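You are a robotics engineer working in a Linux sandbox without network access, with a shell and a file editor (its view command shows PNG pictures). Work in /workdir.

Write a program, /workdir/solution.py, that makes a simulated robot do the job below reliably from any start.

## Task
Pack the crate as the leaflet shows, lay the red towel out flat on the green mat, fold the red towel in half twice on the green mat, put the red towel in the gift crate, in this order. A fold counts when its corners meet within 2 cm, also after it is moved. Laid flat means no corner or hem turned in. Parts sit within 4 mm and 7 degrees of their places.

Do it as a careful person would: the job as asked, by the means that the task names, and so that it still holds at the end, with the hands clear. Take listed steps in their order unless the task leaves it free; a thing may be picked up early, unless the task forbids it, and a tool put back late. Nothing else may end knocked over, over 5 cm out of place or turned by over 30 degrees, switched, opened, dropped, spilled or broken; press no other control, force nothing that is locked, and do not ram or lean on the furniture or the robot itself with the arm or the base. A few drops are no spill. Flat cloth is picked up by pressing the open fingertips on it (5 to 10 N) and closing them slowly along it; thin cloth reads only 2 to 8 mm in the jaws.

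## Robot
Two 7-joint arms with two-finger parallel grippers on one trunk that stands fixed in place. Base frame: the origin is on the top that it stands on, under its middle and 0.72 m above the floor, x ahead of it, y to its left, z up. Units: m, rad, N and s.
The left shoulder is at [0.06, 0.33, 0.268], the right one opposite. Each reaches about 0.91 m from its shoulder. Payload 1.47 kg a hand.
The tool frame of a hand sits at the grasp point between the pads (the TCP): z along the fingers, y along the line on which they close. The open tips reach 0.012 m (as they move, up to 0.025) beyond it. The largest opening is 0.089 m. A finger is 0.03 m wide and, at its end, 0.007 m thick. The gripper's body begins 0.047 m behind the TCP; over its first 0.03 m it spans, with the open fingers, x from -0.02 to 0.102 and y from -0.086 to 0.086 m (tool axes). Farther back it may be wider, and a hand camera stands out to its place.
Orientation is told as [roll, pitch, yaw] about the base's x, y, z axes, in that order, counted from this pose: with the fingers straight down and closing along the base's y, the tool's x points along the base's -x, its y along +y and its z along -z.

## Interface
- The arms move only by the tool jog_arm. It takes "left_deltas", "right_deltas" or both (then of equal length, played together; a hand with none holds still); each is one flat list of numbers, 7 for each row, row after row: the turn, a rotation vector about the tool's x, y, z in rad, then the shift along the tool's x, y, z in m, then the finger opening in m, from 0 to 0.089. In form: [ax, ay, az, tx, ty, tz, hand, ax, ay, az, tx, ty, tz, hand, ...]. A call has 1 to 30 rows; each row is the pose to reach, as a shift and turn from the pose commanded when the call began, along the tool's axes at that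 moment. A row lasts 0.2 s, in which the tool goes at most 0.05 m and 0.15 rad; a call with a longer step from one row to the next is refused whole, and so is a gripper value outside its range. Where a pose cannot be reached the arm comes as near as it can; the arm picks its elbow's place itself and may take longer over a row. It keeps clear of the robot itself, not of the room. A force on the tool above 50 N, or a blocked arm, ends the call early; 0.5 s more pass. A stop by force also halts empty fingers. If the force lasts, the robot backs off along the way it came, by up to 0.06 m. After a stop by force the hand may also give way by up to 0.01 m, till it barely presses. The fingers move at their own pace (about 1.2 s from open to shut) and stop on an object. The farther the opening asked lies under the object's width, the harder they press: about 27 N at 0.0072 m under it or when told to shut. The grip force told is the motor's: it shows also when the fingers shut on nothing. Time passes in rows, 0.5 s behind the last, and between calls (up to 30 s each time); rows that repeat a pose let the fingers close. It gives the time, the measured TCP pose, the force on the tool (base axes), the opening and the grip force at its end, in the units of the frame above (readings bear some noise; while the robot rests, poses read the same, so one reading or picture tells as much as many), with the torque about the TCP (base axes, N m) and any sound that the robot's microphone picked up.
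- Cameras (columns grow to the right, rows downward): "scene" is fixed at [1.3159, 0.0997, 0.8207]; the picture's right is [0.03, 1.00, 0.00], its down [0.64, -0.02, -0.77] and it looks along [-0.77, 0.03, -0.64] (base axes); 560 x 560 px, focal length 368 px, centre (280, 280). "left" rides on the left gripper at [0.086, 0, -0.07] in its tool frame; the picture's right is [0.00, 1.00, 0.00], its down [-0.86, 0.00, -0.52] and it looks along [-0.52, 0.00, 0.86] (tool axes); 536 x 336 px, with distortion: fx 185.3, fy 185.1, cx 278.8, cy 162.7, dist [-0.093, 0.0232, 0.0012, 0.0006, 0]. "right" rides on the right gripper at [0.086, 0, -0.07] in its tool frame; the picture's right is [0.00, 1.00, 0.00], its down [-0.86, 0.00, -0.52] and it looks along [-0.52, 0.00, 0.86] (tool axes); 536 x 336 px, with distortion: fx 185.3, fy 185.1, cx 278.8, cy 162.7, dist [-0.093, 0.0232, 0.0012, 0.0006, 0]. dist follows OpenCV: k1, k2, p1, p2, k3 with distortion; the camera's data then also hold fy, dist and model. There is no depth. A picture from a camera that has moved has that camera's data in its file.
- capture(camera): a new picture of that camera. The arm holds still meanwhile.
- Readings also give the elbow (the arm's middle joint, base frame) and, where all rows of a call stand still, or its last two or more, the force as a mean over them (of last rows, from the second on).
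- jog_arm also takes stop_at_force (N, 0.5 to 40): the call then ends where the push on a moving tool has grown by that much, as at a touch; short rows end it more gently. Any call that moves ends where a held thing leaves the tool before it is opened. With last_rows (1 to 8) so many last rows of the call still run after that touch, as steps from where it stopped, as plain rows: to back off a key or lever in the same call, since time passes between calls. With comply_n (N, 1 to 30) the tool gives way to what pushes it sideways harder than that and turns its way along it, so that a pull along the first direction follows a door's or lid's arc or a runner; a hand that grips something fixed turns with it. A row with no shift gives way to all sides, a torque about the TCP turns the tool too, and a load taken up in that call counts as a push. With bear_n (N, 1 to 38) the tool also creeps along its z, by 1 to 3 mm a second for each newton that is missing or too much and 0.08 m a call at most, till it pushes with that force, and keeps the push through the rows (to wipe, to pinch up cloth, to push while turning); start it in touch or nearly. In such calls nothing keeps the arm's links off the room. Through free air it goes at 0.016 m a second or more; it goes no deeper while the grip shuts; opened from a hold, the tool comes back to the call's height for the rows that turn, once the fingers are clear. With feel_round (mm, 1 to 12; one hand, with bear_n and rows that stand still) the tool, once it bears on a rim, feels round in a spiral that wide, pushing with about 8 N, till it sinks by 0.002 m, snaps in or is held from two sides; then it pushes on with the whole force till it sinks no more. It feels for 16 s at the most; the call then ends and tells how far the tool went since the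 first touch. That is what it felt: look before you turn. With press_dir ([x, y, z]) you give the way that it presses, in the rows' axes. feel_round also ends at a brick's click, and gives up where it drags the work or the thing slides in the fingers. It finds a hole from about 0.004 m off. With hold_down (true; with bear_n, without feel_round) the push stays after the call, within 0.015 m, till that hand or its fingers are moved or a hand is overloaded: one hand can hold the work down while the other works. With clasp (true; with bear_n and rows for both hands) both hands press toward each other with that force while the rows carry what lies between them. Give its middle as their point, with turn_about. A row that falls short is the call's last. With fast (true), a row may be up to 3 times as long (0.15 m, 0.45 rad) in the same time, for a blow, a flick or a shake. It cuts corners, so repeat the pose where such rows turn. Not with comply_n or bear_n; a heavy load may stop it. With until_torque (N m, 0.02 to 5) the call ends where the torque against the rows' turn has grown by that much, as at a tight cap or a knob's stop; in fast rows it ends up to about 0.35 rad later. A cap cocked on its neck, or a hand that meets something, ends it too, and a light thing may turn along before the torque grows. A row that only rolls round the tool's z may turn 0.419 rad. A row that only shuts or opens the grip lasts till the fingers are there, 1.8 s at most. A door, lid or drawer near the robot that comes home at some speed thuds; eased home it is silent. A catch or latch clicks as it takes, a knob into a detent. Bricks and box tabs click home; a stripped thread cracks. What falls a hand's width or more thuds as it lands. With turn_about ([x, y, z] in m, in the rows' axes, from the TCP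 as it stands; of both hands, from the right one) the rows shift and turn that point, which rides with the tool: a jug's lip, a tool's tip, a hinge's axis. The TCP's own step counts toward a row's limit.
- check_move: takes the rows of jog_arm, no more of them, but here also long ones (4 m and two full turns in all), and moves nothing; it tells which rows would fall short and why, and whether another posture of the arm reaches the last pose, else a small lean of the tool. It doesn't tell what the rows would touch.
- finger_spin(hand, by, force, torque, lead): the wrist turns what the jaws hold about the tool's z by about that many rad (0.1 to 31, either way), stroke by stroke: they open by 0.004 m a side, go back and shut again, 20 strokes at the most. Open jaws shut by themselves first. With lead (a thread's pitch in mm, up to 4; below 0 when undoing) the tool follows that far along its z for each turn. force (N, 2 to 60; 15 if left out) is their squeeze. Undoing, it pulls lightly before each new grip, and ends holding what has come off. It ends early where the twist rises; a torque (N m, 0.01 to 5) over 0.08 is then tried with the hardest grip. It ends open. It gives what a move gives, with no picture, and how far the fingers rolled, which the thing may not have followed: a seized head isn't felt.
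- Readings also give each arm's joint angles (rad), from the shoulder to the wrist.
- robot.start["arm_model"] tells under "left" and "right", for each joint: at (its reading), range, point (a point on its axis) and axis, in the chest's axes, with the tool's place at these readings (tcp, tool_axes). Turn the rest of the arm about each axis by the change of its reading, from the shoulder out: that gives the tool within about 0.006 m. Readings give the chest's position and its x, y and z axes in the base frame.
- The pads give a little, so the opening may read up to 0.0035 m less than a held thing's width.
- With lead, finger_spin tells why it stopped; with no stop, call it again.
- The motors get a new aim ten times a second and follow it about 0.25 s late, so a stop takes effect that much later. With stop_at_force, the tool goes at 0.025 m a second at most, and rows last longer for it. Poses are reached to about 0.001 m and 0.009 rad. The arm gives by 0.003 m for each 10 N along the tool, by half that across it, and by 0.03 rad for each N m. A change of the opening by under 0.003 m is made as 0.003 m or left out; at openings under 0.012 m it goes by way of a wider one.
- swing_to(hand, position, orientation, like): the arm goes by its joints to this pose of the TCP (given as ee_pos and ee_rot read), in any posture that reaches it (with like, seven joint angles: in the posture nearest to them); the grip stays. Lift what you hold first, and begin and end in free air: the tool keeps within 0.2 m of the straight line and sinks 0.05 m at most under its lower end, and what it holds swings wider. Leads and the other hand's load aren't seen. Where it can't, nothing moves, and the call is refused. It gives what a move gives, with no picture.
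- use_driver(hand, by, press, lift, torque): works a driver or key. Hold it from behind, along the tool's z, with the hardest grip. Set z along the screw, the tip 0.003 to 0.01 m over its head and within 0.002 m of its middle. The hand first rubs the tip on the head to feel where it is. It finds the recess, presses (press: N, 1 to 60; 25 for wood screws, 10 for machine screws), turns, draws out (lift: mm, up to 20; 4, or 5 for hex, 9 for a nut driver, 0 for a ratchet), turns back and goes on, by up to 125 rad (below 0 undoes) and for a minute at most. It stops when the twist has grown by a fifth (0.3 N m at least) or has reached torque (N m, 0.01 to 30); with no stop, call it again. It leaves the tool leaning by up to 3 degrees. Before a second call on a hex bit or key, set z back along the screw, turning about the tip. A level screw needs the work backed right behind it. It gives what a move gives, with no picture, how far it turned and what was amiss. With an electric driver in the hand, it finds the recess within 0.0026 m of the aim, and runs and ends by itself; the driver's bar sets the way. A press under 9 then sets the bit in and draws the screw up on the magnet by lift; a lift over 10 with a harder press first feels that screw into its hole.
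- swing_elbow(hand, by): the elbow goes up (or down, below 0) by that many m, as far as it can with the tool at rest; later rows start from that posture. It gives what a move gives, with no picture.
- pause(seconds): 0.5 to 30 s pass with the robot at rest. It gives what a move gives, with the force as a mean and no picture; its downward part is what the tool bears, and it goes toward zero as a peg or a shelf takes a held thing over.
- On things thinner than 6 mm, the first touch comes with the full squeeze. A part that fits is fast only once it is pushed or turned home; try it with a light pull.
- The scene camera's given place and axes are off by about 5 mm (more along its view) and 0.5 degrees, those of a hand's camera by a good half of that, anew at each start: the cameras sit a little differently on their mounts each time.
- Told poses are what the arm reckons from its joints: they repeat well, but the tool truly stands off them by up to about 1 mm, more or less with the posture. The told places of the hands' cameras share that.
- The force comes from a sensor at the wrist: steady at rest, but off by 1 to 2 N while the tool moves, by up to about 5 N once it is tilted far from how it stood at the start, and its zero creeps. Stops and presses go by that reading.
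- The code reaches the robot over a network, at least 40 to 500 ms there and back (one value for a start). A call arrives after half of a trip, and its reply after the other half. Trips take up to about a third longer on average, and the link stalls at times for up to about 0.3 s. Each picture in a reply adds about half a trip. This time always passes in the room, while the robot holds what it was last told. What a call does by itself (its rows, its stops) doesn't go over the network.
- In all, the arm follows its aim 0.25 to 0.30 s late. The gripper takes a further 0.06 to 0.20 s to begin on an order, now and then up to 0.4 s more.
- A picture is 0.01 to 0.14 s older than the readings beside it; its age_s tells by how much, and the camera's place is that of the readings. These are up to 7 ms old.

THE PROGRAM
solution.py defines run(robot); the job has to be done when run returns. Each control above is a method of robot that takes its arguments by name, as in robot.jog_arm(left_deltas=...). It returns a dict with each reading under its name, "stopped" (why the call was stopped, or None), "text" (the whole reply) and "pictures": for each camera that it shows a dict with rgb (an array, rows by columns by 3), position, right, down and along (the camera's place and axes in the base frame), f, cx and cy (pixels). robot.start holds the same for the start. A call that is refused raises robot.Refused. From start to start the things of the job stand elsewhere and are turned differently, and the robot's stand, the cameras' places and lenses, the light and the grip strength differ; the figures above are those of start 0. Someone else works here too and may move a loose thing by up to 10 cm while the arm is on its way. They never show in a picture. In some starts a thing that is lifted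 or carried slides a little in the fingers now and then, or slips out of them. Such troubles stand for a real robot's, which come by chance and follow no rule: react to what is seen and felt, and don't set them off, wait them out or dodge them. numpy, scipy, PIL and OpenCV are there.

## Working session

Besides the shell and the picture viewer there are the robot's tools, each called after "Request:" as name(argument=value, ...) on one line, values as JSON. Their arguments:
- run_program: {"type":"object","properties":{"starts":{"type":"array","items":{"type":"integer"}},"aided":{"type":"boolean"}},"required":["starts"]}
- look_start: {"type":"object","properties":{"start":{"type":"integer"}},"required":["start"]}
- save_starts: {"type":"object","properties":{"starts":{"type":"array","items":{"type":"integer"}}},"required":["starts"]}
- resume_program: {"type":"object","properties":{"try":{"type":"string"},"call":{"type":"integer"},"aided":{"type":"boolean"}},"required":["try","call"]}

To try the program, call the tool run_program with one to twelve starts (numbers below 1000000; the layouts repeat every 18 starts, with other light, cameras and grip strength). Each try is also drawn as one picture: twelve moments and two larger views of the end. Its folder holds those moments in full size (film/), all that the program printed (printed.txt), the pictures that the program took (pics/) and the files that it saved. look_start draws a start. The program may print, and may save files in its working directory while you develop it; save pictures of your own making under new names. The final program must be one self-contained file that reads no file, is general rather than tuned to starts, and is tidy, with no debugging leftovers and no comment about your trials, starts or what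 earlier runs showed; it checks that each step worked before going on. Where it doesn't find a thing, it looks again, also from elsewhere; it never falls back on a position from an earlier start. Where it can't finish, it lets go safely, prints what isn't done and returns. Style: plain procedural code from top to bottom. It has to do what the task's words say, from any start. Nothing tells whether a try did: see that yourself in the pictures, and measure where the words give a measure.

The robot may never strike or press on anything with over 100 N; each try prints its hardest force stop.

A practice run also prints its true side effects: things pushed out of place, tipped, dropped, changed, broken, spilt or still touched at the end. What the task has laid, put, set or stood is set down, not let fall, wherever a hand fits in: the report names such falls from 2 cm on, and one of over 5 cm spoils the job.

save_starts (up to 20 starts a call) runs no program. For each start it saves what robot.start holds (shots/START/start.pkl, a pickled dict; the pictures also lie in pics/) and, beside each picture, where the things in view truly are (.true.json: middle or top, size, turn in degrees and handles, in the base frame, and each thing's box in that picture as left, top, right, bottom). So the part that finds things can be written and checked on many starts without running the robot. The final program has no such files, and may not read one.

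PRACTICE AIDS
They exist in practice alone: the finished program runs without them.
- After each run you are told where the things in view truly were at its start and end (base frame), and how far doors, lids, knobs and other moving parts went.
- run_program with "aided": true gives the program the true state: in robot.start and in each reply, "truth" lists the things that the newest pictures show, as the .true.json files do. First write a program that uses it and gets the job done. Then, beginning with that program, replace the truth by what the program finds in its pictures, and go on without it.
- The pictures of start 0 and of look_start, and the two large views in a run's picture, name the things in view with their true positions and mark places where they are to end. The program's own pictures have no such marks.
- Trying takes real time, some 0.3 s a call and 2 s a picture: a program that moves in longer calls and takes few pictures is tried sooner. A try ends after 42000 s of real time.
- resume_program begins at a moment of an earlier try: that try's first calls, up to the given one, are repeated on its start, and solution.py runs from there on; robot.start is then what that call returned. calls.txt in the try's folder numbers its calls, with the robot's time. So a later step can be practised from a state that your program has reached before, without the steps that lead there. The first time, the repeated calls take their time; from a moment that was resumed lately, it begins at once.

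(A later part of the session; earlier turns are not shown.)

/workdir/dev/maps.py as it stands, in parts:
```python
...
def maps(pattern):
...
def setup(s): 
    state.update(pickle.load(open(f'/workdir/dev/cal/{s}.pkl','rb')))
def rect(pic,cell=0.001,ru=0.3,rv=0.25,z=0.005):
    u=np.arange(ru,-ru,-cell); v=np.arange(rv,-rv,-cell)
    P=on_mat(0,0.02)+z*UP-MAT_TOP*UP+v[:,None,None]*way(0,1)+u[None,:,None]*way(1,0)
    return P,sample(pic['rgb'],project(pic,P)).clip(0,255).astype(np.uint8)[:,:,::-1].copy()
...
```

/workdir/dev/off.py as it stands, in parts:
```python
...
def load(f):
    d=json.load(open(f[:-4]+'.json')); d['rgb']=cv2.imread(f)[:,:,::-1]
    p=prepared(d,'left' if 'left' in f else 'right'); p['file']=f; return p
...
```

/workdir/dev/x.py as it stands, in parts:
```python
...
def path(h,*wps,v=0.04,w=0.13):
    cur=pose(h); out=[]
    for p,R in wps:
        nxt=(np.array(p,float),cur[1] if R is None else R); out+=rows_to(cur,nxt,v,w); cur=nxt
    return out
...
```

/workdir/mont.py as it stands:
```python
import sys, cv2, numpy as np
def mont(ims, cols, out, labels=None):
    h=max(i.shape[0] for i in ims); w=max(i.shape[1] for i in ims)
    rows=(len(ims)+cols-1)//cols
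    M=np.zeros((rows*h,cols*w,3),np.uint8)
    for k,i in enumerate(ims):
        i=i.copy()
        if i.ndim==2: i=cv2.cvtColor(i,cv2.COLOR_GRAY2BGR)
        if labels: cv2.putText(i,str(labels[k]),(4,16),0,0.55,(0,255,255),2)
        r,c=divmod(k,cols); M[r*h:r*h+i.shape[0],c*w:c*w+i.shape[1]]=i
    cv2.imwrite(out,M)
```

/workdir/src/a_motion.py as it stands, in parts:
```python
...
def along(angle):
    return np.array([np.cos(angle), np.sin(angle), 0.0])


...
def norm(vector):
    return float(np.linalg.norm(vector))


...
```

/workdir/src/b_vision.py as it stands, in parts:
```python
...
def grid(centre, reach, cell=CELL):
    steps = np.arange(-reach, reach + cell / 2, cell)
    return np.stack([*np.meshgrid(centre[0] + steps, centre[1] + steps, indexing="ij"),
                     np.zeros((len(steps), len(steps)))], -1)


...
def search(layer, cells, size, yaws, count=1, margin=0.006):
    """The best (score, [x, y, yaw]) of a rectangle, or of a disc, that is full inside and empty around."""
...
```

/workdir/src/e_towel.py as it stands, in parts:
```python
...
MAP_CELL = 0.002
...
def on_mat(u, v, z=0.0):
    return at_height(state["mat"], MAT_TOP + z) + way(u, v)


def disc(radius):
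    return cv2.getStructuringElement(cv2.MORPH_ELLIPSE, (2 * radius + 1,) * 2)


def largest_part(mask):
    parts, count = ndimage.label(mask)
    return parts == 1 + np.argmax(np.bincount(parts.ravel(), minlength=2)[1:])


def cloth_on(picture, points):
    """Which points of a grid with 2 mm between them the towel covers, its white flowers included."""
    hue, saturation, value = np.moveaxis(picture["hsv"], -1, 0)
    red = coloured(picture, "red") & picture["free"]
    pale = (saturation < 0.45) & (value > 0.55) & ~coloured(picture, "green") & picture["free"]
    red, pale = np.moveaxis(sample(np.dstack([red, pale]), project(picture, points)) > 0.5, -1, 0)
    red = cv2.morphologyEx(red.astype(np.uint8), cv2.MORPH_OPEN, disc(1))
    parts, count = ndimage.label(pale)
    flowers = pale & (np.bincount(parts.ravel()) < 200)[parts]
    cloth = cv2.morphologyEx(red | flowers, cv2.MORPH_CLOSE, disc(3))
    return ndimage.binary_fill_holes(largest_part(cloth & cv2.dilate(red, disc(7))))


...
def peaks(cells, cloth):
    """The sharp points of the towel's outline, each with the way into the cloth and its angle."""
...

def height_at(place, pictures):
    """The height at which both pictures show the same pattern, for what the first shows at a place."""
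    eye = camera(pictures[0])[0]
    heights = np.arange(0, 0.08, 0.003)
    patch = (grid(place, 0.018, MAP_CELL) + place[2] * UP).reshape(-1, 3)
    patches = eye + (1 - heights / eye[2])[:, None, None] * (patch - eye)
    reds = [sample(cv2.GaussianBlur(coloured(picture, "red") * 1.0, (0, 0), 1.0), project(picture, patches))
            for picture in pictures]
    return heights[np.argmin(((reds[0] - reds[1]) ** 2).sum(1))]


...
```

```bash
cd /workdir; cat src/b_vision.py | sed -n 1,206p; cat dev/maps.py
```

```text
# ---------------------------------------------------------------- pictures

# Each colour: its range of hue in degrees, its least saturation, and weights on red, green and
# blue that make it stand out from the table.
COLOURS = {
    "wood": ((24, 44), 0.36, (1.0, 0.0, 0.0)),
    "green": ((105, 175), 0.12, (-1.0, 1.0, 0.0)),
    "blue": ((190, 240), 0.1, (-1.0, 0.0, 1.0)),
    "yellow": ((38, 62), 0.48, (0.0, 1.0, -1.2)),
    "pink": ((325, 360), 0.11, (1.0, -1.0, 0.0)),
    "purple": ((255, 310), 0.1, (0.0, -1.0, 1.0)),
    "white": ((0, 360), 0.0, (0.0, 0.0, 0.7)),
    "red": ((342, 376), 0.45, (1.0, -1.0, 0.0)),
}


def prepared(picture, hand):
    rgb = (np.asarray(picture["rgb"]) * state["gains"][hand]).astype(np.float32)
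    hsv = cv2.cvtColor(cv2.GaussianBlur(rgb, (0, 0), 0.7) / 255, cv2.COLOR_RGB2HSV)
    fingers = (hsv[..., 2] < 0.27) & (hsv[..., 1] * hsv[..., 2] < 0.075)
    fingers[:172] = False
    fingers[274:] = True
    fingers = cv2.morphologyEx(fingers.astype(np.uint8), cv2.MORPH_OPEN, np.ones((3, 3)))
    return {"hand": hand, "raw": picture, "rgb": rgb, "hsv": hsv,
            "free": cv2.dilate(fingers, np.ones((7, 7))) == 0,
            "told": (np.array(picture["position"]),
                     np.array([picture["right"], picture["down"], picture["along"]]).T),
            "focal": np.array([picture["f"], picture.get("fy", picture["f"])]),
            "centre": np.array([picture["cx"], picture["cy"]]), "dist": np.array(picture["dist"])}


def look(hand):
    return prepared(state["robot"].capture(camera=hand)["pictures"][hand], hand)


def viewpoint(eye, yaw, tilt):
    """The pose that puts the camera at eye, with the fingers tipped by tilt toward its side."""
    axes = tool_axes(yaw, -tilt * along(yaw))
    return eye - axes @ CAMERA_AT, axes


def camera(picture):
    """The camera's place and axes, corrected for how it really sits on its mount."""
    (place, axes), mount = picture["told"], state["mount"][picture["hand"]]
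    return place + axes @ mount[:3], axes @ turn(mount[3:])


def project(picture, points):
    place, axes = camera(picture)
    seen = (points - place) @ axes
    x, y = (seen[..., k] / np.maximum(seen[..., 2], 1e-3) for k in (0, 1))
    k1, k2, p1, p2, k3 = picture["dist"]
    r2 = x * x + y * y
    gain = 1 + r2 * (k1 + r2 * (k2 + r2 * k3))
    bent = np.stack([x * gain + 2 * p1 * x * y + p2 * (r2 + 2 * x * x),
                     y * gain + 2 * p2 * x * y + p1 * (r2 + 2 * y * y)], -1)
    return np.clip(picture["centre"] + picture["focal"] * bent, -5000, 5000)


def sample(image, pixels, border=cv2.BORDER_CONSTANT):
    flat = pixels.reshape(len(pixels), -1, 2).astype(np.float32)
    values = cv2.remap(image.astype(np.float32), flat, None, cv2.INTER_LINEAR, borderMode=border)
    return values.reshape(pixels.shape[:-1] + image.shape[2:])


def coloured(picture, colour):
    (low, high), least, _ = COLOURS[colour]
    hue, saturation, value = np.moveaxis(picture["hsv"], -1, 0)
    return ((hue - low) % 360 < high - low) & (saturation > least) & (value > 0.18)


def contrast(picture, colour):
    return picture["rgb"] @ np.array(COLOURS[colour][2], np.float32)


# ---------------------------------------------------------------- a rough search from above

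CELL = 0.005


def grid(centre, reach, cell=CELL):
    steps = np.arange(-reach, reach + cell / 2, cell)
    return np.stack([*np.meshgrid(centre[0] + steps, centre[1] + steps, indexing="ij"),
                     np.zeros((len(steps), len(steps)))], -1)


def votes(pictures, colour, heights, cells, ignore=None):
    """For each cell, the share of the views that show the colour at these heights above it."""
    hits, views = 0.0, 0.0
    for picture in pictures:
        free = picture["free"] & ~ignore(picture) if ignore else picture["free"]
        layers = np.dstack([coloured(picture, colour) & free, free])
        for z in heights:
            seen = sample(layers, project(picture, cells + z * UP))
            hits, views = hits + seen[..., 0], views + seen[..., 1]
    return hits / np.maximum(views, 1.3 * len(heights))


def search(layer, cells, size, yaws, count=1, margin=0.006):
    """The best (score, [x, y, yaw]) of a rectangle, or of a disc, that is full inside and empty around."""
    offsets = grid((0, 0), norm(size) / 2 + 0.035)
    scores = []
    for yaw in yaws:
        local = offsets @ turn(yaw * UP)
        beyond = (np.max(np.abs(local[..., :2]) - np.array(size) / 2, -1) if len(size) == 2
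                  else np.linalg.norm(local, axis=-1) - size[0] / 2)
        inside, around = beyond < 0.002, (beyond > margin) & (beyond < margin + 0.014)
        kernels = [inside / inside.sum() - side / side.sum()
                   for side in (around & (local[..., 1] > 0), around & (local[..., 1] < 0))]
        scores.append(np.min([cv2.filter2D(layer.astype(float), -1, kernel) for kernel in kernels], 0))
    best, which = np.max(scores, 0), np.argmax(scores, 0)
    found = []
    for _ in range(count):
        index = np.unravel_index(np.argmax(best), best.shape)
        found.append((best[index], np.r_[cells[index][:2], yaws[which[index]]]))
        best[np.linalg.norm(cells - cells[index], axis=-1) < 0.045] = -1
    return found


# ---------------------------------------------------------------- fitting outlines to pictures

def edge(start, end, face, other, spacing, least=1):
    """Samples (point, half length, face normal, face normal) of the edge between two faces."""
    start, end = np.array(start, float), np.array(end, float)
    count = max(least, round(norm(end - start) / spacing))
    step = (end - start) / count
    return [(start + (k + 0.5) * step, 0.35 * step, face, other) for k in range(count)]


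def prism(corners, low, high, spacing):
    """The edges of an upright convex solid; its corners go round counter-clockwise."""
    corners = [at_height(corner, 0) for corner in corners]
    edges, least = [], 4 if len(corners) == 4 else 1
    for before, a, b in zip(corners[-1:] + corners, corners, corners[1:] + corners):
        side, last_side = unit(np.cross(b - a, UP)), unit(np.cross(a - before, UP))
        edges += edge(a + high * UP, b + high * UP, UP, side, spacing, least)
        edges += edge(a + low * UP, b + low * UP, -UP, side, spacing, least)
        edges += edge(a + low * UP, a + high * UP, side, last_side, spacing)
    return np.array(edges)


def rectangle(length, width):
    return [np.array([x * length, y * width]) / 2 for x, y in ((1, 1), (-1, 1), (-1, -1), (1, -1))]


def level_frame(place):
    return at_height(place, 0), turn(place[2] * UP)


def find_edges(picture, outline, frame, colour, reach):
    """Which samples of the outline are in view and found, and where and across what they lie."""
    origin, axes = frame
    points, half, face, other = (outline[:, k] @ axes.T for k in range(4))
    points = points + origin
    sight = camera(picture)[0] - points
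    on_outline = (((sight * face).sum(1) > 0) != ((sight * other).sum(1) > 0)) | (face == other).all(1)
    pixels = project(picture, points)
    tangent = project(picture, points + half) - pixels
    normal = tangent[:, ::-1] * [-1, 1] / (np.linalg.norm(tangent, axis=1, keepdims=True) + 1e-9)
    outward = project(picture, points + 1e-4 * (face + other)) - pixels
    normal *= np.sign((normal * outward).sum(1, keepdims=True))
    across = np.arange(-reach - 1.5, reach + 1.6, 0.25)
    patch = (pixels[:, None, None] + across[:, None, None] * normal[:, None, None]
             + np.linspace(-1, 1, 5)[:, None] * tangent[:, None, None])
    profile = sample(contrast(picture, colour), patch, cv2.BORDER_REPLICATE).mean(2)
    fall = -4 * ndimage.gaussian_filter1d(profile, 2.5, axis=1, order=1)
    peak = np.argmax(fall[:, 6:-6], 1) + 6
    a, b, c = (fall[np.arange(len(peak)), peak + k] for k in (-1, 0, 1))
    offset = across[peak] + 0.125 * np.clip((a - c) / np.minimum(a - 2 * b + c, -1e-6), -2, 2)
    in_view = on_outline & (sample(picture["free"], pixels[:, None] + [[-3, -3], [3, 3]]).min(1) > 0.9)
    found = in_view & (b >= np.maximum(a, c)) & (b > 3.5)
    return in_view, found, pixels + offset[:, None] * normal, normal, np.minimum(b / 14, 1)


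def fit(pictures, outline, colour, guess, reaches=(4, 2.5, 1.5), frame=level_frame, calibrate=False):
    """Moves a guess till the outline lies on the pictures' edges; also gives the share that does.

    With calibrate, the seat of the camera on its mount is found along with it.
    """
    hand, count = pictures[0]["hand"], len(guess)
    values = np.r_[guess, state["mount"][hand] if calibrate else []]
    stiffness = np.r_[[150.0, 150.0, 15.0][:count], [100.0] * 3, [60.0] * 3][:len(values)]

    def misses(trial, edges, expected=None):
        if calibrate:
            state["mount"][hand] = trial[count:].copy()
        origin, axes = frame(trial[:count])
        gaps = [((project(picture, origin + outline[found, 0] @ axes.T) - pixels[found])
                 * normal[found]).sum(1) * (1 if expected is None else weight[found])
                for picture, (_, found, pixels, normal, weight) in zip(pictures, edges)]
        return np.concatenate(gaps if expected is None else gaps + [(trial - expected) * stiffness])

    for reach in reaches:
        edges = [find_edges(picture, outline, frame(values[:count]), colour, reach)
                 for picture in pictures]
        expected = np.r_[values[:count], np.zeros(6)][:len(values)]
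        values = least_squares(misses, values, args=(edges, expected), loss="soft_l1",
                               f_scale=0.15 * reach, x_scale=1e-3, max_nfev=12).x
        gaps = misses(values, edges)
    in_view = sum(seen[0].sum() for seen in edges)
    return values[:count], (np.abs(gaps) < 0.6 * reaches[-1]).sum() / max(in_view, 8)


def best_fit(pictures, outline, colour, guesses, reaches=(4, 2.5, 1.5)):
    return max((fit(pictures, outline, colour, guess, reaches) for guess in guesses),
               key=lambda result: result[1])
from off import *
import pickle,re
state['robot']=type('R',(),{'note':lambda s,*a:print(*a)})()
def maps(pattern):
    out=[]
    for d in sorted(glob.glob(f'/workdir/runs/{pattern}')):
        s=int(d.split('start')[1]); 
        if not os.path.exists(d+'/log.txt'): continue
        L=open(d+'/log.txt').read().split('\n')
        notes=[l for l in L if l.startswith('# map')]
        fs=[]
        for f in sorted(glob.glob(d+'/pics/*_left.png')):
            j=json.load(open(f[:-4]+'.json'))
            p=np.array(j['position'])
            if abs(p[2]-0.36)<0.006 and norm(toM(p)[:2]-[0,.04])<0.06: fs.append(f)
        for k,f in enumerate(fs): out.append((s,f,notes[k] if len(notes)==len(fs) else ''))
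    return out
def setup(s): 
    state.update(pickle.load(open(f'/workdir/dev/cal/{s}.pkl','rb')))
def rect(pic,cell=0.001,ru=0.3,rv=0.25,z=0.005):
    u=np.arange(ru,-ru,-cell); v=np.arange(rv,-rv,-cell)
    P=on_mat(0,0.02)+z*UP-MAT_TOP*UP+v[:,None,None]*way(0,1)+u[None,:,None]*way(1,0)
    return P,sample(pic['rgb'],project(pic,P)).clip(0,255).astype(np.uint8)[:,:,::-1].copy()
if __name__=='__main__':
    ims=[];labs=[]
    for s,f,n in maps(sys.argv[1]):
        setup(s); P,im=rect(load(f),0.0025); ims.append(im); m=re.search(r"', ([01]\.\d+)",n); labs.append(f"{f.split('/')[3][:3]}_{s}:{os.path.basename(f)[:3]} {m.group(1) if m else ''}")
    a=int(sys.argv[2]) if len(sys.argv)>2 else 0
    print(len(ims)); mont(ims[a:a+36],6,'/workdir/viz/a.png',labs[a:a+36])
```

```bash
cd /workdir/dev; mkdir -p ../bak/074; cp ../src/*.py ../bak/074/; cat off.py; cat > corn.py <<'EOF'
from maps import *
def corners_on(cells, cloth):
    outline = max(cv2.findContours(cloth.astype(np.uint8), cv2.RETR_EXTERNAL, cv2.CHAIN_APPROX_NONE)[0], key=len)
    outline = cells[outline[:, 0, 1], outline[:, 0, 0]]
    found=[]
    for tip, inward, angle in peaks(cells, cloth):
        nearest = np.argmin(np.linalg.norm(outline - tip, axis=1))
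        hems=[]
        for side in (1,-1):
            arm = outline[(nearest + side*np.arange(45)) % len(outline)]
            d=np.linalg.norm(arm-tip,axis=1); arm=arm[(d>0.008)&(np.maximum.accumulate(d)<0.055)]
            if len(arm)<5: break
            _, s, axes = np.linalg.svd(arm-arm.mean(0), full_matrices=False)
            hems.append((arm.mean(0), axes[0]*np.sign(axes[0]@(arm.mean(0)-tip)), s[1]/len(arm)**.5))
        if len(hems)<2: continue
        (a,da,ra),(b,db,rb)=hems
        t=np.linalg.lstsq(np.c_[da,-db],b-a,rcond=None)[0]; x=a+t[0]*da
        found.append((tip,inward,angle,x,np.degrees(np.arccos(da@db)),max(ra,rb),norm(x-tip)))
    return found
if __name__=='__main__':
    rows=[]
    for s,f,n in maps(sys.argv[1]):
        if not n or not os.path.exists(f'/workdir/dev/cal/{s}.pkl'): continue
        T=np.array([[int(x) for x in m] for m in re.findall(r'\((-?\d+),(-?\d+),(-?\d+)\)',n)])/1e3
        op=float(re.search(r"', ([01]\.\d+)",n).group(1))
        if op<0.27: continue
        setup(s); pic=load(f); cells=grid(on_mat(0,0.02),0.4,MAP_CELL)+0.005*UP; cloth=cloth_on(pic,cells)
        for tip,inward,angle,x,ang,r,g in corners_on(cells,cloth):
            d=np.linalg.norm(T[:,:2]-toM(tip)[:2],axis=1); k=np.argmin(d)
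            rows.append((d[k],T[k,2],np.degrees(angle),ang,r,g,norm(T[k,:2]-toM(x)[:2]),s,int(os.path.basename(f)[:3]),int(f.split('/')[3][:3])))
    R=np.array(rows); np.save('/tmp/corn.npy',R)
    import matplotlib; matplotlib.use('Agg'); import matplotlib.pyplot as plt
EOF
sed -i '$ d' corn.py; python corn.py '07[0-4]_*'; python - <<'EOF'
import numpy as np
R=np.load('/tmp/corn.npy'); np.set_printoptions(precision=1,suppress=True,linewidth=170)
good=(R[:,0]<0.012)&(R[:,1]<0.007); mid=(R[:,0]<0.025)&~good
print(len(R),good.sum(),mid.sum())
for name,m in (('good',good),('mid',mid),('bad',~good&~mid)):
    print(name)
    for k,l,s in ((2,'angle',1),(3,'fit angle',1),(4,'rms',1e3),(5,'gap',1e3),(6,'err',1e3)):
        print('  ',l,np.percentile(R[m,k]*s,[2,10,25,50,75,90,98]))
d=np.abs(R[:,3]-88)/10+R[:,4]/0.001+R[:,5]/0.005
for t in (1.5,2,2.5,3,4): print(t,(d[good]<t).mean().round(2),(d[mid]<t).sum(),(d[~good&~mid]<t).sum())
print(R[~good&~mid&(d<2.5)]*[1e3,1e3,1,1,1e3,1e3,1e3,1,1,1])
EOF
```

```text
import sys; sys.path.insert(0,'/workdir')
from dev.h import *
import json,os
from mont import mont
state.update(mount={h:np.zeros(6) for h in HANDS},gains={h:np.ones(3) for h in HANDS})
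def load(f):
    d=json.load(open(f[:-4]+'.json')); d['rgb']=cv2.imread(f)[:,:,::-1]
    p=prepared(d,'left' if 'left' in f else 'right'); p['file']=f; return p
def loadrun(run): return [load(f) for f in sorted(glob.glob(f'/workdir/runs/{run}/pics/*.png')) if 'scene' not in f]
def truth(s):
    T={}
    for f in glob.glob(f'/workdir/shots/{s%18}/pics/*.true.json'):
        for t in json.load(open(f))['things']:
            p=np.array(t.get('centre',t.get('top'))); L=T.setdefault(t['name'],[])
            if not any(np.allclose(p,q) for q in L): L.append(p)
    return T
def overlay(pic,items,sc=2):
    im=cv2.resize(pic['rgb'][:,:,::-1].clip(0,255).astype(np.uint8),None,fx=sc,fy=sc,interpolation=cv2.INTER_CUBIC)
    for outline,frame,colour in items:
        v,f,q,n,w=find_edges(pic,outline,frame,colour,1.5); uv=project(pic,frame[0]+outline[:,0]@frame[1].T)
        for a,b,o in zip(uv[v],q[v],f[v]):
            cv2.circle(im,tuple(np.round((a+.5)*sc-.5).astype(int).tolist()),1,(255,0,0),-1)
            if o: cv2.circle(im,tuple(np.round((b+.5)*sc-.5).astype(int).tolist()),1,(0,0,255),-1)
    return im
346 78 70
good
   angle [ 54.   86.2  91.9 101.2 106.5 118.1 132. ]
   fit angle [ 35.9  63.8  85.7  97.4 110.1 132.7 154.9]
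   rms [0.6 0.8 1.  1.8 3.3 6.  9.4]
   gap [ 1.5  1.9  3.   6.3 12.7 31.7 95.2]
   err [ 0.8  1.3  3.   5.5 14.7 33.8 92.1]
mid
   angle [ 40.5  47.4  69.3  91.1 111.2 126.9 135.1]
   fit angle [ 14.4  33.2  58.7  85.5 112.4 151.  172.6]
   rms [0.7 0.9 1.3 2.1 3.9 5.  7.7]
   gap [  2.3   3.    5.3   8.   18.2  56.8 144.4]
   err [  2.5   6.3  10.7  16.5  25.5  51.3 135.5]
bad
   angle [ 29.7  67.4  88.5 105.1 122.8 132.1 136.6]
   fit angle [ 27.7  58.1  84.1 110.7 142.2 163.6 177.9]
   rms [0.6 1.  1.6 2.8 4.2 5.5 7. ]
   gap [  1.2   2.7   5.    9.6  21.5  47.1 442.3]
   err [ 21.7  30.9  40.2  66.5  89.  121.3 447.2]
1.5 0.06 0 1
2 0.19 3 4
2.5 0.24 7 8
3 0.31 10 11
4 0.47 18 26
[[129.9   1.   67.   75.8   0.7   2.4 128.1   4.   87.   70. ]
 [ 81.9   1.   83.2  86.7   1.3   2.5  82.1   4.  143.   70. ]
 [ 25.4   3.   77.4  91.2   0.9   3.5  24.7   4.  337.   70. ]
 [ 85.5  30.   93.   84.6   1.5   3.5  86.5   4.  406.   70. ]
 [105.5   5.   81.9 100.1   0.6   1.6 103.9   4.  474.   70. ]
 [ 91.1  10.   93.   89.3   1.1   5.3  95.7   4.  474.   70. ]
 [ 32.3  27.   81.9  91.    1.    2.2  32.2   2.  473.   71. ]
 [ 32.3  26.   74.8  84.8   1.1   0.3  32.5   2.  488.   71. ]]
```

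```bash
cd /workdir/dev; cat > corn2.py <<'EOF'
from corn import *
ims=[];labs=[]
L=[x for x in maps(sys.argv[1])]
for k in map(int,sys.argv[2].split(',')):
    s,f,n=L[k]; setup(s); pic=load(f); C=0.001; ru,rv=0.27,0.25; P,im=rect(pic,C,ru,rv)
    cells=grid(on_mat(0,0.02),0.4,MAP_CELL)+0.005*UP; cloth=cloth_on(pic,cells)
    px=lambda p:(int(round((ru-(p-on_mat(0,0.02))@way(1,0))/C)),int(round((rv-(p-on_mat(0,0.02))@way(0,1))/C)))
    o=max(cv2.findContours(cloth.astype(np.uint8), cv2.RETR_EXTERNAL, cv2.CHAIN_APPROX_NONE)[0], key=len); o=cells[o[:,0,1],o[:,0,0]]
    cv2.polylines(im,[np.array([px(p) for p in o])],True,(255,255,0),1)
    for tip,inward,angle,x,ang,r,g in corners_on(cells,cloth):
        cv2.circle(im,px(tip),3,(255,0,0),-1); cv2.putText(im,f'{ang:.0f} {r*1e3:.1f} {g*1e3:.0f}',px(tip),0,0.45,(0,0,0),1)
    ims.append(im); labs.append(f"{s}:{os.path.basename(f)[:3]}")
mont(ims,3,'/workdir/viz/a.png',labs)
EOF
python corn2.py '074_*' 1,3,9,13,27,31
```

```text
(no output)
```

View /workdir/viz/a.png

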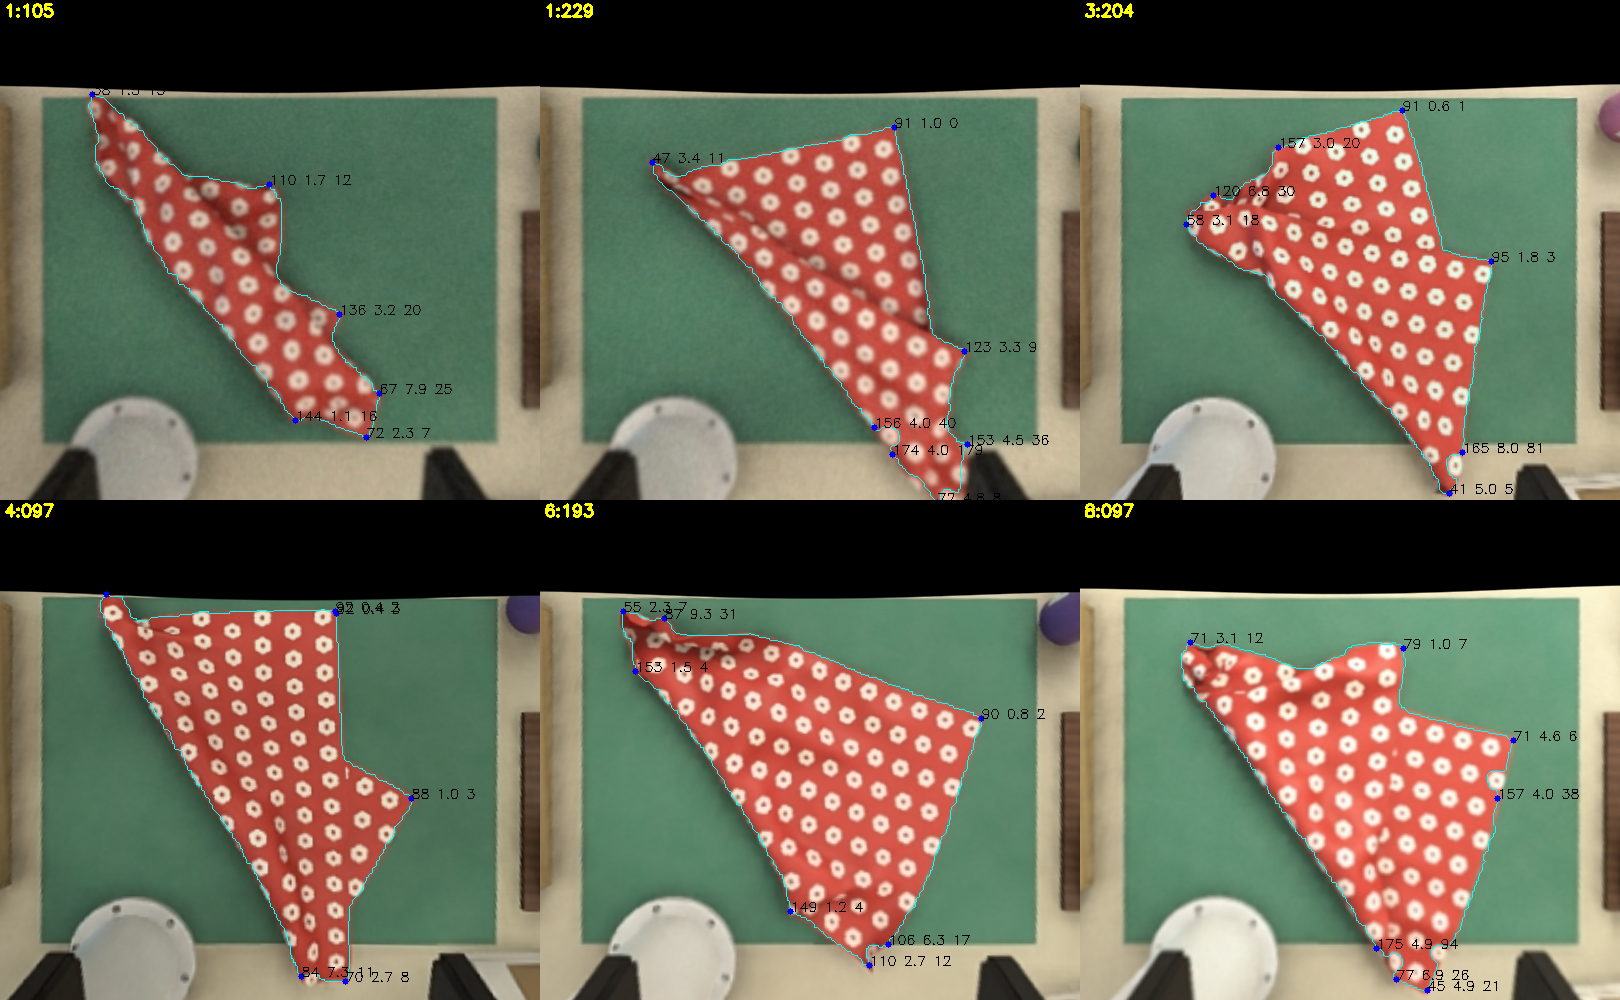

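```bash
cd /workdir; python - <<'EOF'
import re
p='src/e_towel.py'; s=open(p).read()
s=s.replace('''    parts, count = ndimage.label(pale)
    flowers = pale & (np.bincount(parts.ravel()) < 200)[parts]
    cloth = cv2.morphologyEx(red | flowers, cv2.MORPH_CLOSE, disc(3))
    return ndimage.binary_fill_holes(largest_part(cloth & cv2.dilate(red, disc(7))))
''','''    parts, count = ndimage.label(cv2.morphologyEx(pale.astype(np.uint8), cv2.MORPH_OPEN, disc(2)))
    flowers = (np.bincount(parts.ravel()) < 200)[parts]
    cloth = cv2.morphologyEx(red | flowers, cv2.MORPH_CLOSE, disc(5))
    return ndimage.binary_fill_holes(largest_part(cloth & cv2.dilate(red, disc(7))))
''')
s=s.replace('''def height_at(''','''def right_angles(cells, cloth):
    """The points where the outline is like a flat corner, each with the way into the cloth and its misfit."""
    offsets = grid((0, 0), 0.032, MAP_CELL)
    apart = np.linalg.norm(offsets, axis=-1)
    ways, misfits = [along(angle) for angle in np.radians(np.arange(0, 360, 5))], []
    for inward in ways:
        wedge = expit((offsets @ inward - np.abs(offsets @ np.cross(UP, inward))) / 0.0007)
        weights = (apart < 0.033) / (apart + 0.012)
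        wrong = cv2.filter2D(cloth.astype(np.float32), -1, weights * (1 - 2 * wedge)) + (weights * wedge).sum()
        misfits.append(wrong / (weights * wedge).sum())
    least, which = np.min(misfits, 0), np.argmin(misfits, 0)
    tips = (least < 0.6) & (least == ndimage.minimum_filter(least, 21))
    return [(tip, ways[number], misfit) for tip, number, misfit in zip(cells[tips], which[tips], least[tips])]


def height_at(''')
open(p,'w').write(s)
EOF
cd dev; cat > corn.py <<'EOF'
from maps import *
rows=[]; miss=0
for s,f,n in maps(sys.argv[1]):
    if not n or not os.path.exists(f'/workdir/dev/cal/{s}.pkl'): continue
    T=np.array([[int(x) for x in m] for m in re.findall(r'\((-?\d+),(-?\d+),(-?\d+)\)',n)])/1e3
    op=float(re.search(r"', ([01]\.\d+)",n).group(1))
    setup(s); pic=load(f); cells=grid(on_mat(0,0.02),0.4,MAP_CELL)+0.005*UP; cloth=cloth_on(pic,cells)
    t=time.time(); C=right_angles(cells,cloth); t=time.time()-t
    for tip,inward,m in C:
        d=np.linalg.norm(T[:,:2]-toM(tip)[:2],axis=1); k=np.argmin(d)
        rows.append((d[k]*1e3,T[k,2]*1e3,m,op,s,int(os.path.basename(f)[:3]),int(f.split('/')[3][:3]),*(toM(tip)[:2]*1e3)))
R=np.array(rows); np.set_printoptions(precision=2,suppress=True,linewidth=170); print(t)
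for lab,S in (('open',R[R[:,3]>0.27]),('heap',R[R[:,3]<=0.27])):
    good=(S[:,0]<12)&(S[:,1]<7); mid=(S[:,0]<25)&~good; bad=~good&~mid
    print(lab,good.sum(),mid.sum(),bad.sum(),np.percentile(S[good,0],[25,50,75,90]))
    for t in (0.1,.125,.15,.175,.2,.25,.3,.4): print(t,(S[good,2]<t).sum(),(S[mid,2]<t).sum(),(S[bad,2]<t).sum())
    print(S[bad&(S[:,2]<0.15)])
EOF
python corn.py '0[67][0-9]_*'
```

```text
0.5021402835845947
open 118 136 1300 [1.67 2.79 5.57 9.39]
0.1 26 8 11
0.125 65 30 36
0.15 84 47 74
0.175 93 61 114
0.2 99 71 138
0.25 106 86 187
0.3 113 107 239
0.4 118 130 497
[[  31.58   35.      0.12    0.51    2.     84.     68.   -214.04 -139.25]
 [  37.23    1.      0.13    0.72    5.     84.     68.    180.55  -78.35]
 [  35.33   11.      0.1     0.52    5.    124.     68.   -168.76 -181.58]
 [  25.27   69.      0.15    0.41    1.    103.     69.   -214.72 -132.27]
 [  59.49   12.      0.1     0.43    1.    292.     69.    182.67  -26.2 ]
 [  59.86   12.      0.1     0.43    1.    304.     69.    184.09  -24.79]
 [  83.73    1.      0.15    0.33    1.    391.     69.    -94.51 -122.37]
 [  56.09    3.      0.13    0.62    2.    190.     69.    186.19  -47.33]
 [  27.45   27.      0.1     0.85    2.    230.     69.    187.6   -79.86]
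 [  27.55   25.      0.1     0.4     2.    254.     69.    162.14  -74.2 ]
 [  26.9    10.      0.14    0.49    2.    290.     69.    218.71  -62.89]
 [  27.07    9.      0.12    0.48    2.    312.     69.    218.71  -60.06]
 [  38.88    1.      0.09    0.48    2.    312.     69.   -150.4  -106.73]
 [ 156.93   12.      0.11    0.35    4.    173.     69.    191.47  -74.79]
 [  37.5     1.      0.13    0.35    4.    173.     69.    242.39   92.08]
 [  60.02   15.      0.09    0.28    4.    240.     69.     74.09   59.56]
 [  73.7    10.      0.11    0.28    4.    240.     69.   -129.55 -135.61]
 [  42.12    2.      0.09    0.28    4.    240.     69.   -220.06  -50.75]
 [  68.6    23.      0.12    0.28    4.    291.     69.    130.66  -64.9 ]
 [  25.48   72.      0.09    0.44    4.    354.     69.   -212.99 -134.19]
 [  26.9     3.      0.11    0.9     5.    170.     69.    196.11  -76.93]
 [  98.63   14.      0.13    0.35    1.    133.     70.     52.56   -6.4 ]
 [  65.04   14.      0.13    0.35    1.    133.     70.     72.36   44.51]
 [  83.75   33.      0.13    0.35    1.    133.     70.   -118.56 -123.78]
 [  88.26   21.      0.12    0.35    1.    133.     70.   -132.7   153.4 ]
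 [  25.17   63.      0.1     0.48    1.    210.     70.   -216.14 -133.68]
 [  87.19    9.      0.15    0.38    1.    242.     70.     46.91    7.74]
 [  96.05   28.      0.12    0.38    1.    242.     70.   -104.41 -126.61]
 [  38.97   28.      0.11    0.38    1.    242.     70.   -168.05  -62.97]
 [  30.33   30.      0.14    0.44    2.     83.     70.   -219.69 -139.25]
 [  36.5    99.      0.15    0.37    4.    235.     70.   -222.89 -138.43]
 [  47.29    1.      0.11    0.28    4.    256.     70.     14.7    73.7 ]
 [  51.18    1.      0.13    0.49    4.    307.     70.    161.78  -90.35]
 [  27.33    3.      0.12    0.64    4.    337.     70.    182.99  -60.65]
 [  70.24    8.      0.12    0.64    4.    337.     70.   -156.42 -179.45]
 [  42.55    2.      0.13    0.45    4.    377.     70.    225.42 -142.68]
 [ 124.87    1.      0.13    0.3     4.    406.     70.    -27.73  -96.01]
 [  87.61   30.      0.08    0.3     4.    406.     70.    100.97   35.51]
 [  35.69    1.      0.13    0.3     4.    406.     70.   -128.14  -80.45]
 [ 105.26    5.      0.11    0.53    4.    474.     70.    100.97    4.4 ]
 [  93.18   10.      0.09    0.53    4.    474.     70.    -89.95 -135.61]
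 [  25.85    2.      0.14    0.37    1.    249.     71.    114.79  -51.66]
 [  32.73   25.      0.14    0.37    1.    249.     71.   -241.59 -105.4 ]
 [  82.11    1.      0.11    0.68    1.    315.     71.   -152.5   142.09]
 [  39.16    9.      0.14    0.36    1.    352.     71.   -223.21   48.75]
 [  30.95    1.      0.14    0.28    1.    381.     71.      0.24   37.44]
 [  50.8     2.      0.14    0.28    1.    381.     71.   -144.01   11.98]
 [  86.95    1.      0.13    0.31    1.    498.     71.     86.51  -74.29]
 [  75.34   80.      0.14    0.31    1.    498.     71.   -247.25 -122.37]
 [ 104.71    1.      0.1     0.31    1.    509.     71.     90.75  -92.67]
 [  44.22    4.      0.14    0.48    1.    549.     71.   -211.89 -126.61]
 [  63.88   11.      0.15    0.29    2.     87.     71.    -52.82 -173.2 ]
 [  91.32   25.      0.14    0.29    2.     87.     71.   -270.61 -116.63]
 [  75.98    7.      0.09    0.31    2.    120.     71.   -256.46  -31.77]
 [  71.19    7.      0.15    0.53    2.    164.     71.   -212.62 -120.87]
 [  34.26    3.      0.09    0.28    2.    185.     71.     78.7   128.03]
 [  53.16   15.      0.15    0.38    2.    252.     71.     13.65    9.24]
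 [  64.43    6.      0.09    0.38    2.    252.     71.   -233.84   58.74]
 [  85.92    5.      0.15    0.3     2.    337.     71.   -106.56 -147.74]
 [  38.76    1.      0.14    0.3     2.    337.     71.     70.22   88.43]
 [  54.11   20.      0.15    0.28    2.    377.     71.    118.3   -95.41]
 [  54.11   20.      0.13    0.28    2.    379.     71.    118.3   -95.41]
 [  29.29   27.      0.12    0.73    2.    473.     71.    190.43  -68.54]
 [  30.33   26.      0.12    0.48    2.    488.     71.    186.19  -64.3 ]
 [  63.98   12.      0.11    0.48    2.    488.     71.   -185.75 -167.54]
 [  36.54   12.      0.11    0.28    6.    124.     71.     80.87  -10.05]
 [  95.58    6.      0.14    0.31    6.    186.     71.    144.51   84.7 ]
 [  69.06    1.      0.1     0.31    6.    186.     71.    -36.51   64.91]
 [  30.95    1.      0.12    0.28    6.    506.     71.     24.3    88.95]
 [  98.97    5.      0.14    0.36    8.    162.     71.      1.73  -82.26]
 [  57.72   19.      0.13    0.36    8.    162.     71.   -214.65 -128.93]
 [  44.95   20.      0.14    0.54    8.    338.     71.    104.97 -134.59]
 [  48.05   13.      0.15    0.33    8.    373.     71.    150.22   46.43]
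 [  32.45    2.      0.13    0.51    8.    472.     71.    178.5   -86.51]]
heap 53 59 601 [ 2.54  6.18  8.34 10.66]
0.1 9 3 9
0.125 26 12 37
0.15 38 21 75
0.175 41 24 108
0.2 43 27 145
0.25 46 39 203
0.3 48 46 275
0.4 52 55 460
[[  76.18    7.      0.09    0.24    2.     39.     63.    -44.33  103.99]
 [  27.64    1.      0.1     0.23    4.     42.     63.     30.25  -60.65]
 [  48.44   38.      0.12    0.23    4.     42.     63.   -201.68  -12.57]
 [  64.76    1.      0.14    0.23    4.     42.     63.   -176.22   86.43]
 [  69.92    1.      0.15    0.23    5.     41.     63.   -119.26   68.73]
 [  45.78    1.      0.12    0.22    1.     39.     68.    162.87   72.79]
 [  74.88    7.      0.09    0.24    2.     38.     68.    -45.75  102.58]
 [  48.44   38.      0.11    0.23    4.     38.     68.   -201.68  -12.57]
 [  67.25    1.      0.15    0.23    5.     40.     68.    -69.76   56.  ]
 [  45.78    1.      0.13    0.22    1.     39.     69.    162.87   72.79]
 [ 101.99   50.      0.09    0.2     1.    133.     69.    -80.37 -116.71]
 [  55.34   23.      0.14    0.2     1.    133.     69.     70.95   45.92]
 [  47.76   17.      0.13    0.26    1.    187.     69.    171.36  -62.97]
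 [  27.14   62.      0.13    0.26    1.    187.     69.   -213.31 -133.68]
 [  60.89   25.      0.13    0.24    1.    213.     69.    -32.29 -116.71]
 [  49.78    1.      0.11    0.24    1.    213.     69.     92.16   19.05]
 [  88.23    1.      0.12    0.24    1.    213.     69.   -119.97   36.02]
 [  51.47    1.      0.14    0.22    1.    324.     69.    128.93  101.08]
 [  74.88    7.      0.08    0.24    2.     38.     69.    -45.75  102.58]
 [  41.83    1.      0.12    0.27    2.    118.     69.     70.22   20.55]
 [  63.1    38.      0.13    0.27    2.    118.     69.   -127.77 -112.38]
 [  48.44   38.      0.12    0.23    4.     42.     69.   -201.68  -12.57]
 [  43.97    1.      0.11    0.23    4.    316.     69.      4.8   111.88]
 [  45.78    1.      0.12    0.22    1.     39.     70.    162.87   72.79]
 [  42.17    1.      0.14    0.23    1.    170.     70.   -197.75   45.92]
 [  50.85   -5.      0.13    0.27    1.    276.     70.    -29.46  185.93]
 [  74.88    7.      0.08    0.24    2.     38.     70.    -45.75  102.58]
 [  34.76    1.      0.13    0.22    3.     38.     70.     90.28   11.73]
 [  27.64    1.      0.11    0.23    4.     43.     70.     30.25  -60.65]
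 [  48.44   38.      0.11    0.23    4.     43.     70.   -201.68  -12.57]
 [ 120.34    1.      0.1     0.27    4.     87.     70.    150.46  -25.3 ]
 [  94.16   49.      0.13    0.27    4.    143.     70.      7.63  -49.34]
 [  83.33    1.      0.12    0.27    4.    143.     70.   -149.35 -124.29]
 [ 133.18   28.      0.11    0.22    4.    185.     70.   -145.11   -1.26]
 [  38.01   67.      0.14    0.22    4.    185.     70.   -270.97 -121.46]
 [  68.93   41.      0.11    0.24    4.    198.     70.    -81.47   39.76]
 [  54.13    1.      0.12    0.24    4.    198.     70.   -180.46  -36.61]
 [  45.78    1.      0.13    0.22    1.     39.     71.    162.87   72.79]
 [ 112.38   29.      0.12    0.24    1.    126.     71.     48.32  -84.19]
 [  32.72   13.      0.13    0.24    1.    126.     71.   -172.3  -160.55]
 [  39.81   22.      0.13    0.26    1.    161.     71.   -177.95 -166.21]
 [  26.48   32.      0.11    0.23    1.    199.     71.     63.88   10.57]
 [  61.43    9.      0.13    0.23    1.    199.     71.    -26.63   72.79]
 [ 110.4    30.      0.13    0.24    1.    413.     71.     61.05  -65.8 ]
 [  27.57    1.      0.12    0.24    1.    449.     71.     -9.66   67.14]
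 [  44.4     1.      0.13    0.24    1.    569.     71.    -13.9  -106.81]
 [  78.85   39.      0.14    0.15    1.    608.     71.    -67.64  -24.79]
 [  36.48   16.      0.11    0.18    1.    621.     71.   -190.68  -96.91]
 [  49.59    1.      0.12    0.18    1.    621.     71.   -117.14   67.14]
 [  55.62   14.      0.14    0.2     1.    675.     71.    -63.4   -94.08]
 [  51.96   53.      0.13    0.2     1.    675.     71.   -162.4  -184.59]
 [  75.04   46.      0.14    0.2     1.    675.     71.   -274.12 -120.95]
 [  74.68    7.      0.08    0.24    2.     38.     71.    -42.92  102.58]
 [  39.94   35.      0.15    0.2     2.    287.     71.     58.91  -44.5 ]
 [  38.96   58.      0.09    0.2     2.    287.     71.   -175.85 -168.95]
 [  26.89    1.      0.14    0.23    4.     42.     71.     30.25  -57.82]
 [  48.44   38.      0.13    0.23    4.     42.     71.   -201.68  -12.57]
 [ 108.03   17.      0.11    0.18    4.    125.     71.    102.38  -39.44]
 [  52.09    1.      0.09    0.18    4.    125.     71.     61.37  142.99]
 [  38.06    1.      0.14    0.23    6.     40.     71.    160.06  -32.67]
 [  67.08    3.      0.13    0.2     6.    255.     71.     52.58  -41.16]
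 [ 118.21   11.      0.13    0.27    6.    319.     71.      7.33  -89.24]
 [  30.48    1.      0.14    0.27    6.    319.     71.     96.42  118.65]
 [  76.82   51.      0.15    0.17    6.    429.     71.     11.57  101.68]
 [  74.77    6.      0.13    0.21    6.    466.     71.     18.64  -75.1 ]
 [  45.05    1.      0.12    0.21    8.     39.     71.    120.52  -68.12]
 [  50.44   41.      0.11    0.25    8.     82.     71.   -175.05 -188.33]
 [  49.2     1.      0.13    0.25    8.     82.     71.    -64.74   26.63]
 [  60.8    39.      0.11    0.24    8.     95.     71.   -183.53 -188.33]
 [  47.4     1.      0.1     0.24    8.     95.     71.    -64.74   26.63]
 [ 107.17    1.      0.15    0.17    8.    236.     71.    196.89  129.87]
 [  58.22    1.      0.12    0.17    8.    236.     71.     35.67   90.27]
 [  70.84    1.      0.13    0.22    8.    276.     71.     76.68  -15.79]
 [  50.15   34.      0.14    0.25    8.    306.     71.     25.77   49.26]
 [  87.11   20.      0.11    0.24    8.    511.     71.   -184.95 -192.57]]
```

```bash
cd /workdir/dev; cat > corn3.py <<'EOF'
from maps import *
state['shoulder']={'left':np.array([.06,.33,.268]),'right':np.array([.06,-.33,.268])}
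out=[]
for d in sorted(glob.glob('/workdir/runs/07[2-4]_*')):
    s=int(d.split('start')[1]); setup(s)
    notes=[l for l in open(d+'/log.txt') if l.startswith('# map')]
    fs=[]
    for f in sorted(glob.glob(d+'/pics/*_left.png')):
        p=np.array(json.load(open(f[:-4]+'.json'))['position'])
        if abs(p[2]-0.36)<0.006 and norm(toM(p)[:2]-[0.045,.02])<0.06: fs.append((f,toM(p)[0]))
    if len(fs)!=len(notes): continue
    for k in range(len(fs)-1):
        if fs[k+1][1]>0.06:
            T=np.array([[int(x) for x in m] for m in re.findall(r'\((-?\d+),(-?\d+),(-?\d+)\)',notes[k])])/1e3
            P=[load(fs[k][0]),load(fs[k+1][0])]; cells=grid(on_mat(0,0.02),0.4,MAP_CELL)+0.005*UP; cloth=cloth_on(P[0],cells)
            L=[]
            for tip,inward,m in right_angles(cells,cloth):
                if m>0.35: continue
                h=height_at(tip+0.012*inward,P); r=norm(tip-cells[cloth].mean(0)); e=np.linalg.norm(T[:,:2]-toM(tip)[:2],axis=1).min()
                L.append((h+0.06*m-0.1*r,e,h,m,r))
            L.sort(); print(d[-10:],k,' | '.join('%.0f: e%.0f h%.0f m%.2f r%.0f'%(a*1e3,e*1e3,h*1e3,m,r*1e3) for a,e,h,m,r in L[:3]))
EOF
python corn3.py
```

```text
072_start1 0 -6: e2 h0 m0.13 r131 | 6: e46 h12 m0.14 r144 | 8: e9 h0 m0.34 r121
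072_start1 2 -3: e6 h0 m0.16 r129 | 2: e44 h6 m0.16 r143 | 3: e8 h0 m0.25 r121
072_start1 4 -4: e2 h0 m0.15 r126 | -1: e26 h3 m0.12 r115 | 1: e7 h3 m0.18 r126
073_start1 0 -4: e2 h0 m0.15 r131 | 5: e46 h12 m0.13 r144 | 8: e10 h0 m0.34 r122
073_start1 3 -9: e3 h0 m0.09 r147 | -9: e4 h0 m0.11 r156 | -7: e13 h6 m0.20 r245
073_start1 5 -8: e2 h0 m0.12 r149 | -6: e6 h6 m0.17 r216 | 2: e17 h9 m0.28 r242
073_start2 0 3: e8 h12 m0.09 r147 | 5: e75 h9 m0.08 r92 | 12: e53 h12 m0.20 r118
074_start1 0 -5: e3 h0 m0.14 r132 | 6: e10 h0 m0.31 r122 | 9: e46 h15 m0.13 r144
074_start1 2 -16: e3 h0 m0.08 r211 | -2: e4 h3 m0.11 r112 | 3: e9 h9 m0.28 r230
074_start1 4 -7: e2 h0 m0.09 r124 | 10: e11 h18 m0.14 r167 | 18: e60 h24 m0.14 r150
074_start1 6 -13: e9 h3 m0.14 r242 | -10: e2 h0 m0.10 r161 | -9: e26 h3 m0.21 r243
074_start1 8 -11: e4 h0 m0.08 r153 | -3: e1 h12 m0.15 r241 | -1: e1 h0 m0.34 r218
074_start3 0 -6: e3 h0 m0.14 r140 | 10: e65 h12 m0.18 r125 | 17: e36 h21 m0.16 r141
074_start3 2 5: e8 h12 m0.12 r147 | 11: e59 h15 m0.10 r108 | 15: e48 h21 m0.22 r193
074_start3 4 -10: e11 h0 m0.15 r196 | 4: e38 h18 m0.13 r216 | 8: e46 h15 m0.09 r124
074_start4 0 -5: e7 h3 m0.10 r140 | 8: e63 h12 m0.14 r121 | 17: e86 h12 m0.24 r89
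074_start5 0 -6: e1 h0 m0.12 r138 | 10: e71 h12 m0.15 r112 | 10: e68 h9 m0.16 r89
074_start6 0 1: e14 h9 m0.11 r142 | 10: e74 h12 m0.12 r91 | 13: e53 h9 m0.26 r111
074_start6 2 -6: e1 h0 m0.09 r114 | -2: e2 h9 m0.13 r188 | 8: e36 h18 m0.13 r173
074_start6 4 -6: e38 h0 m0.20 r176 | -2: e1 h0 m0.11 r83 | 0: e14 h12 m0.15 r210
074_start8 0 3: e9 h9 m0.11 r122 | 18: e43 h18 m0.19 r116 | 29: e70 h21 m0.28 r89
074_start8 2 -16: e4 h0 m0.09 r215 | -10: e2 h0 m0.08 r155 | -1: e37 h3 m0.27 r201
074_start8 4 -10: e1 h0 m0.10 r159 | -7: e6 h0 m0.12 r145 | -6: e35 h6 m0.19 r233
```

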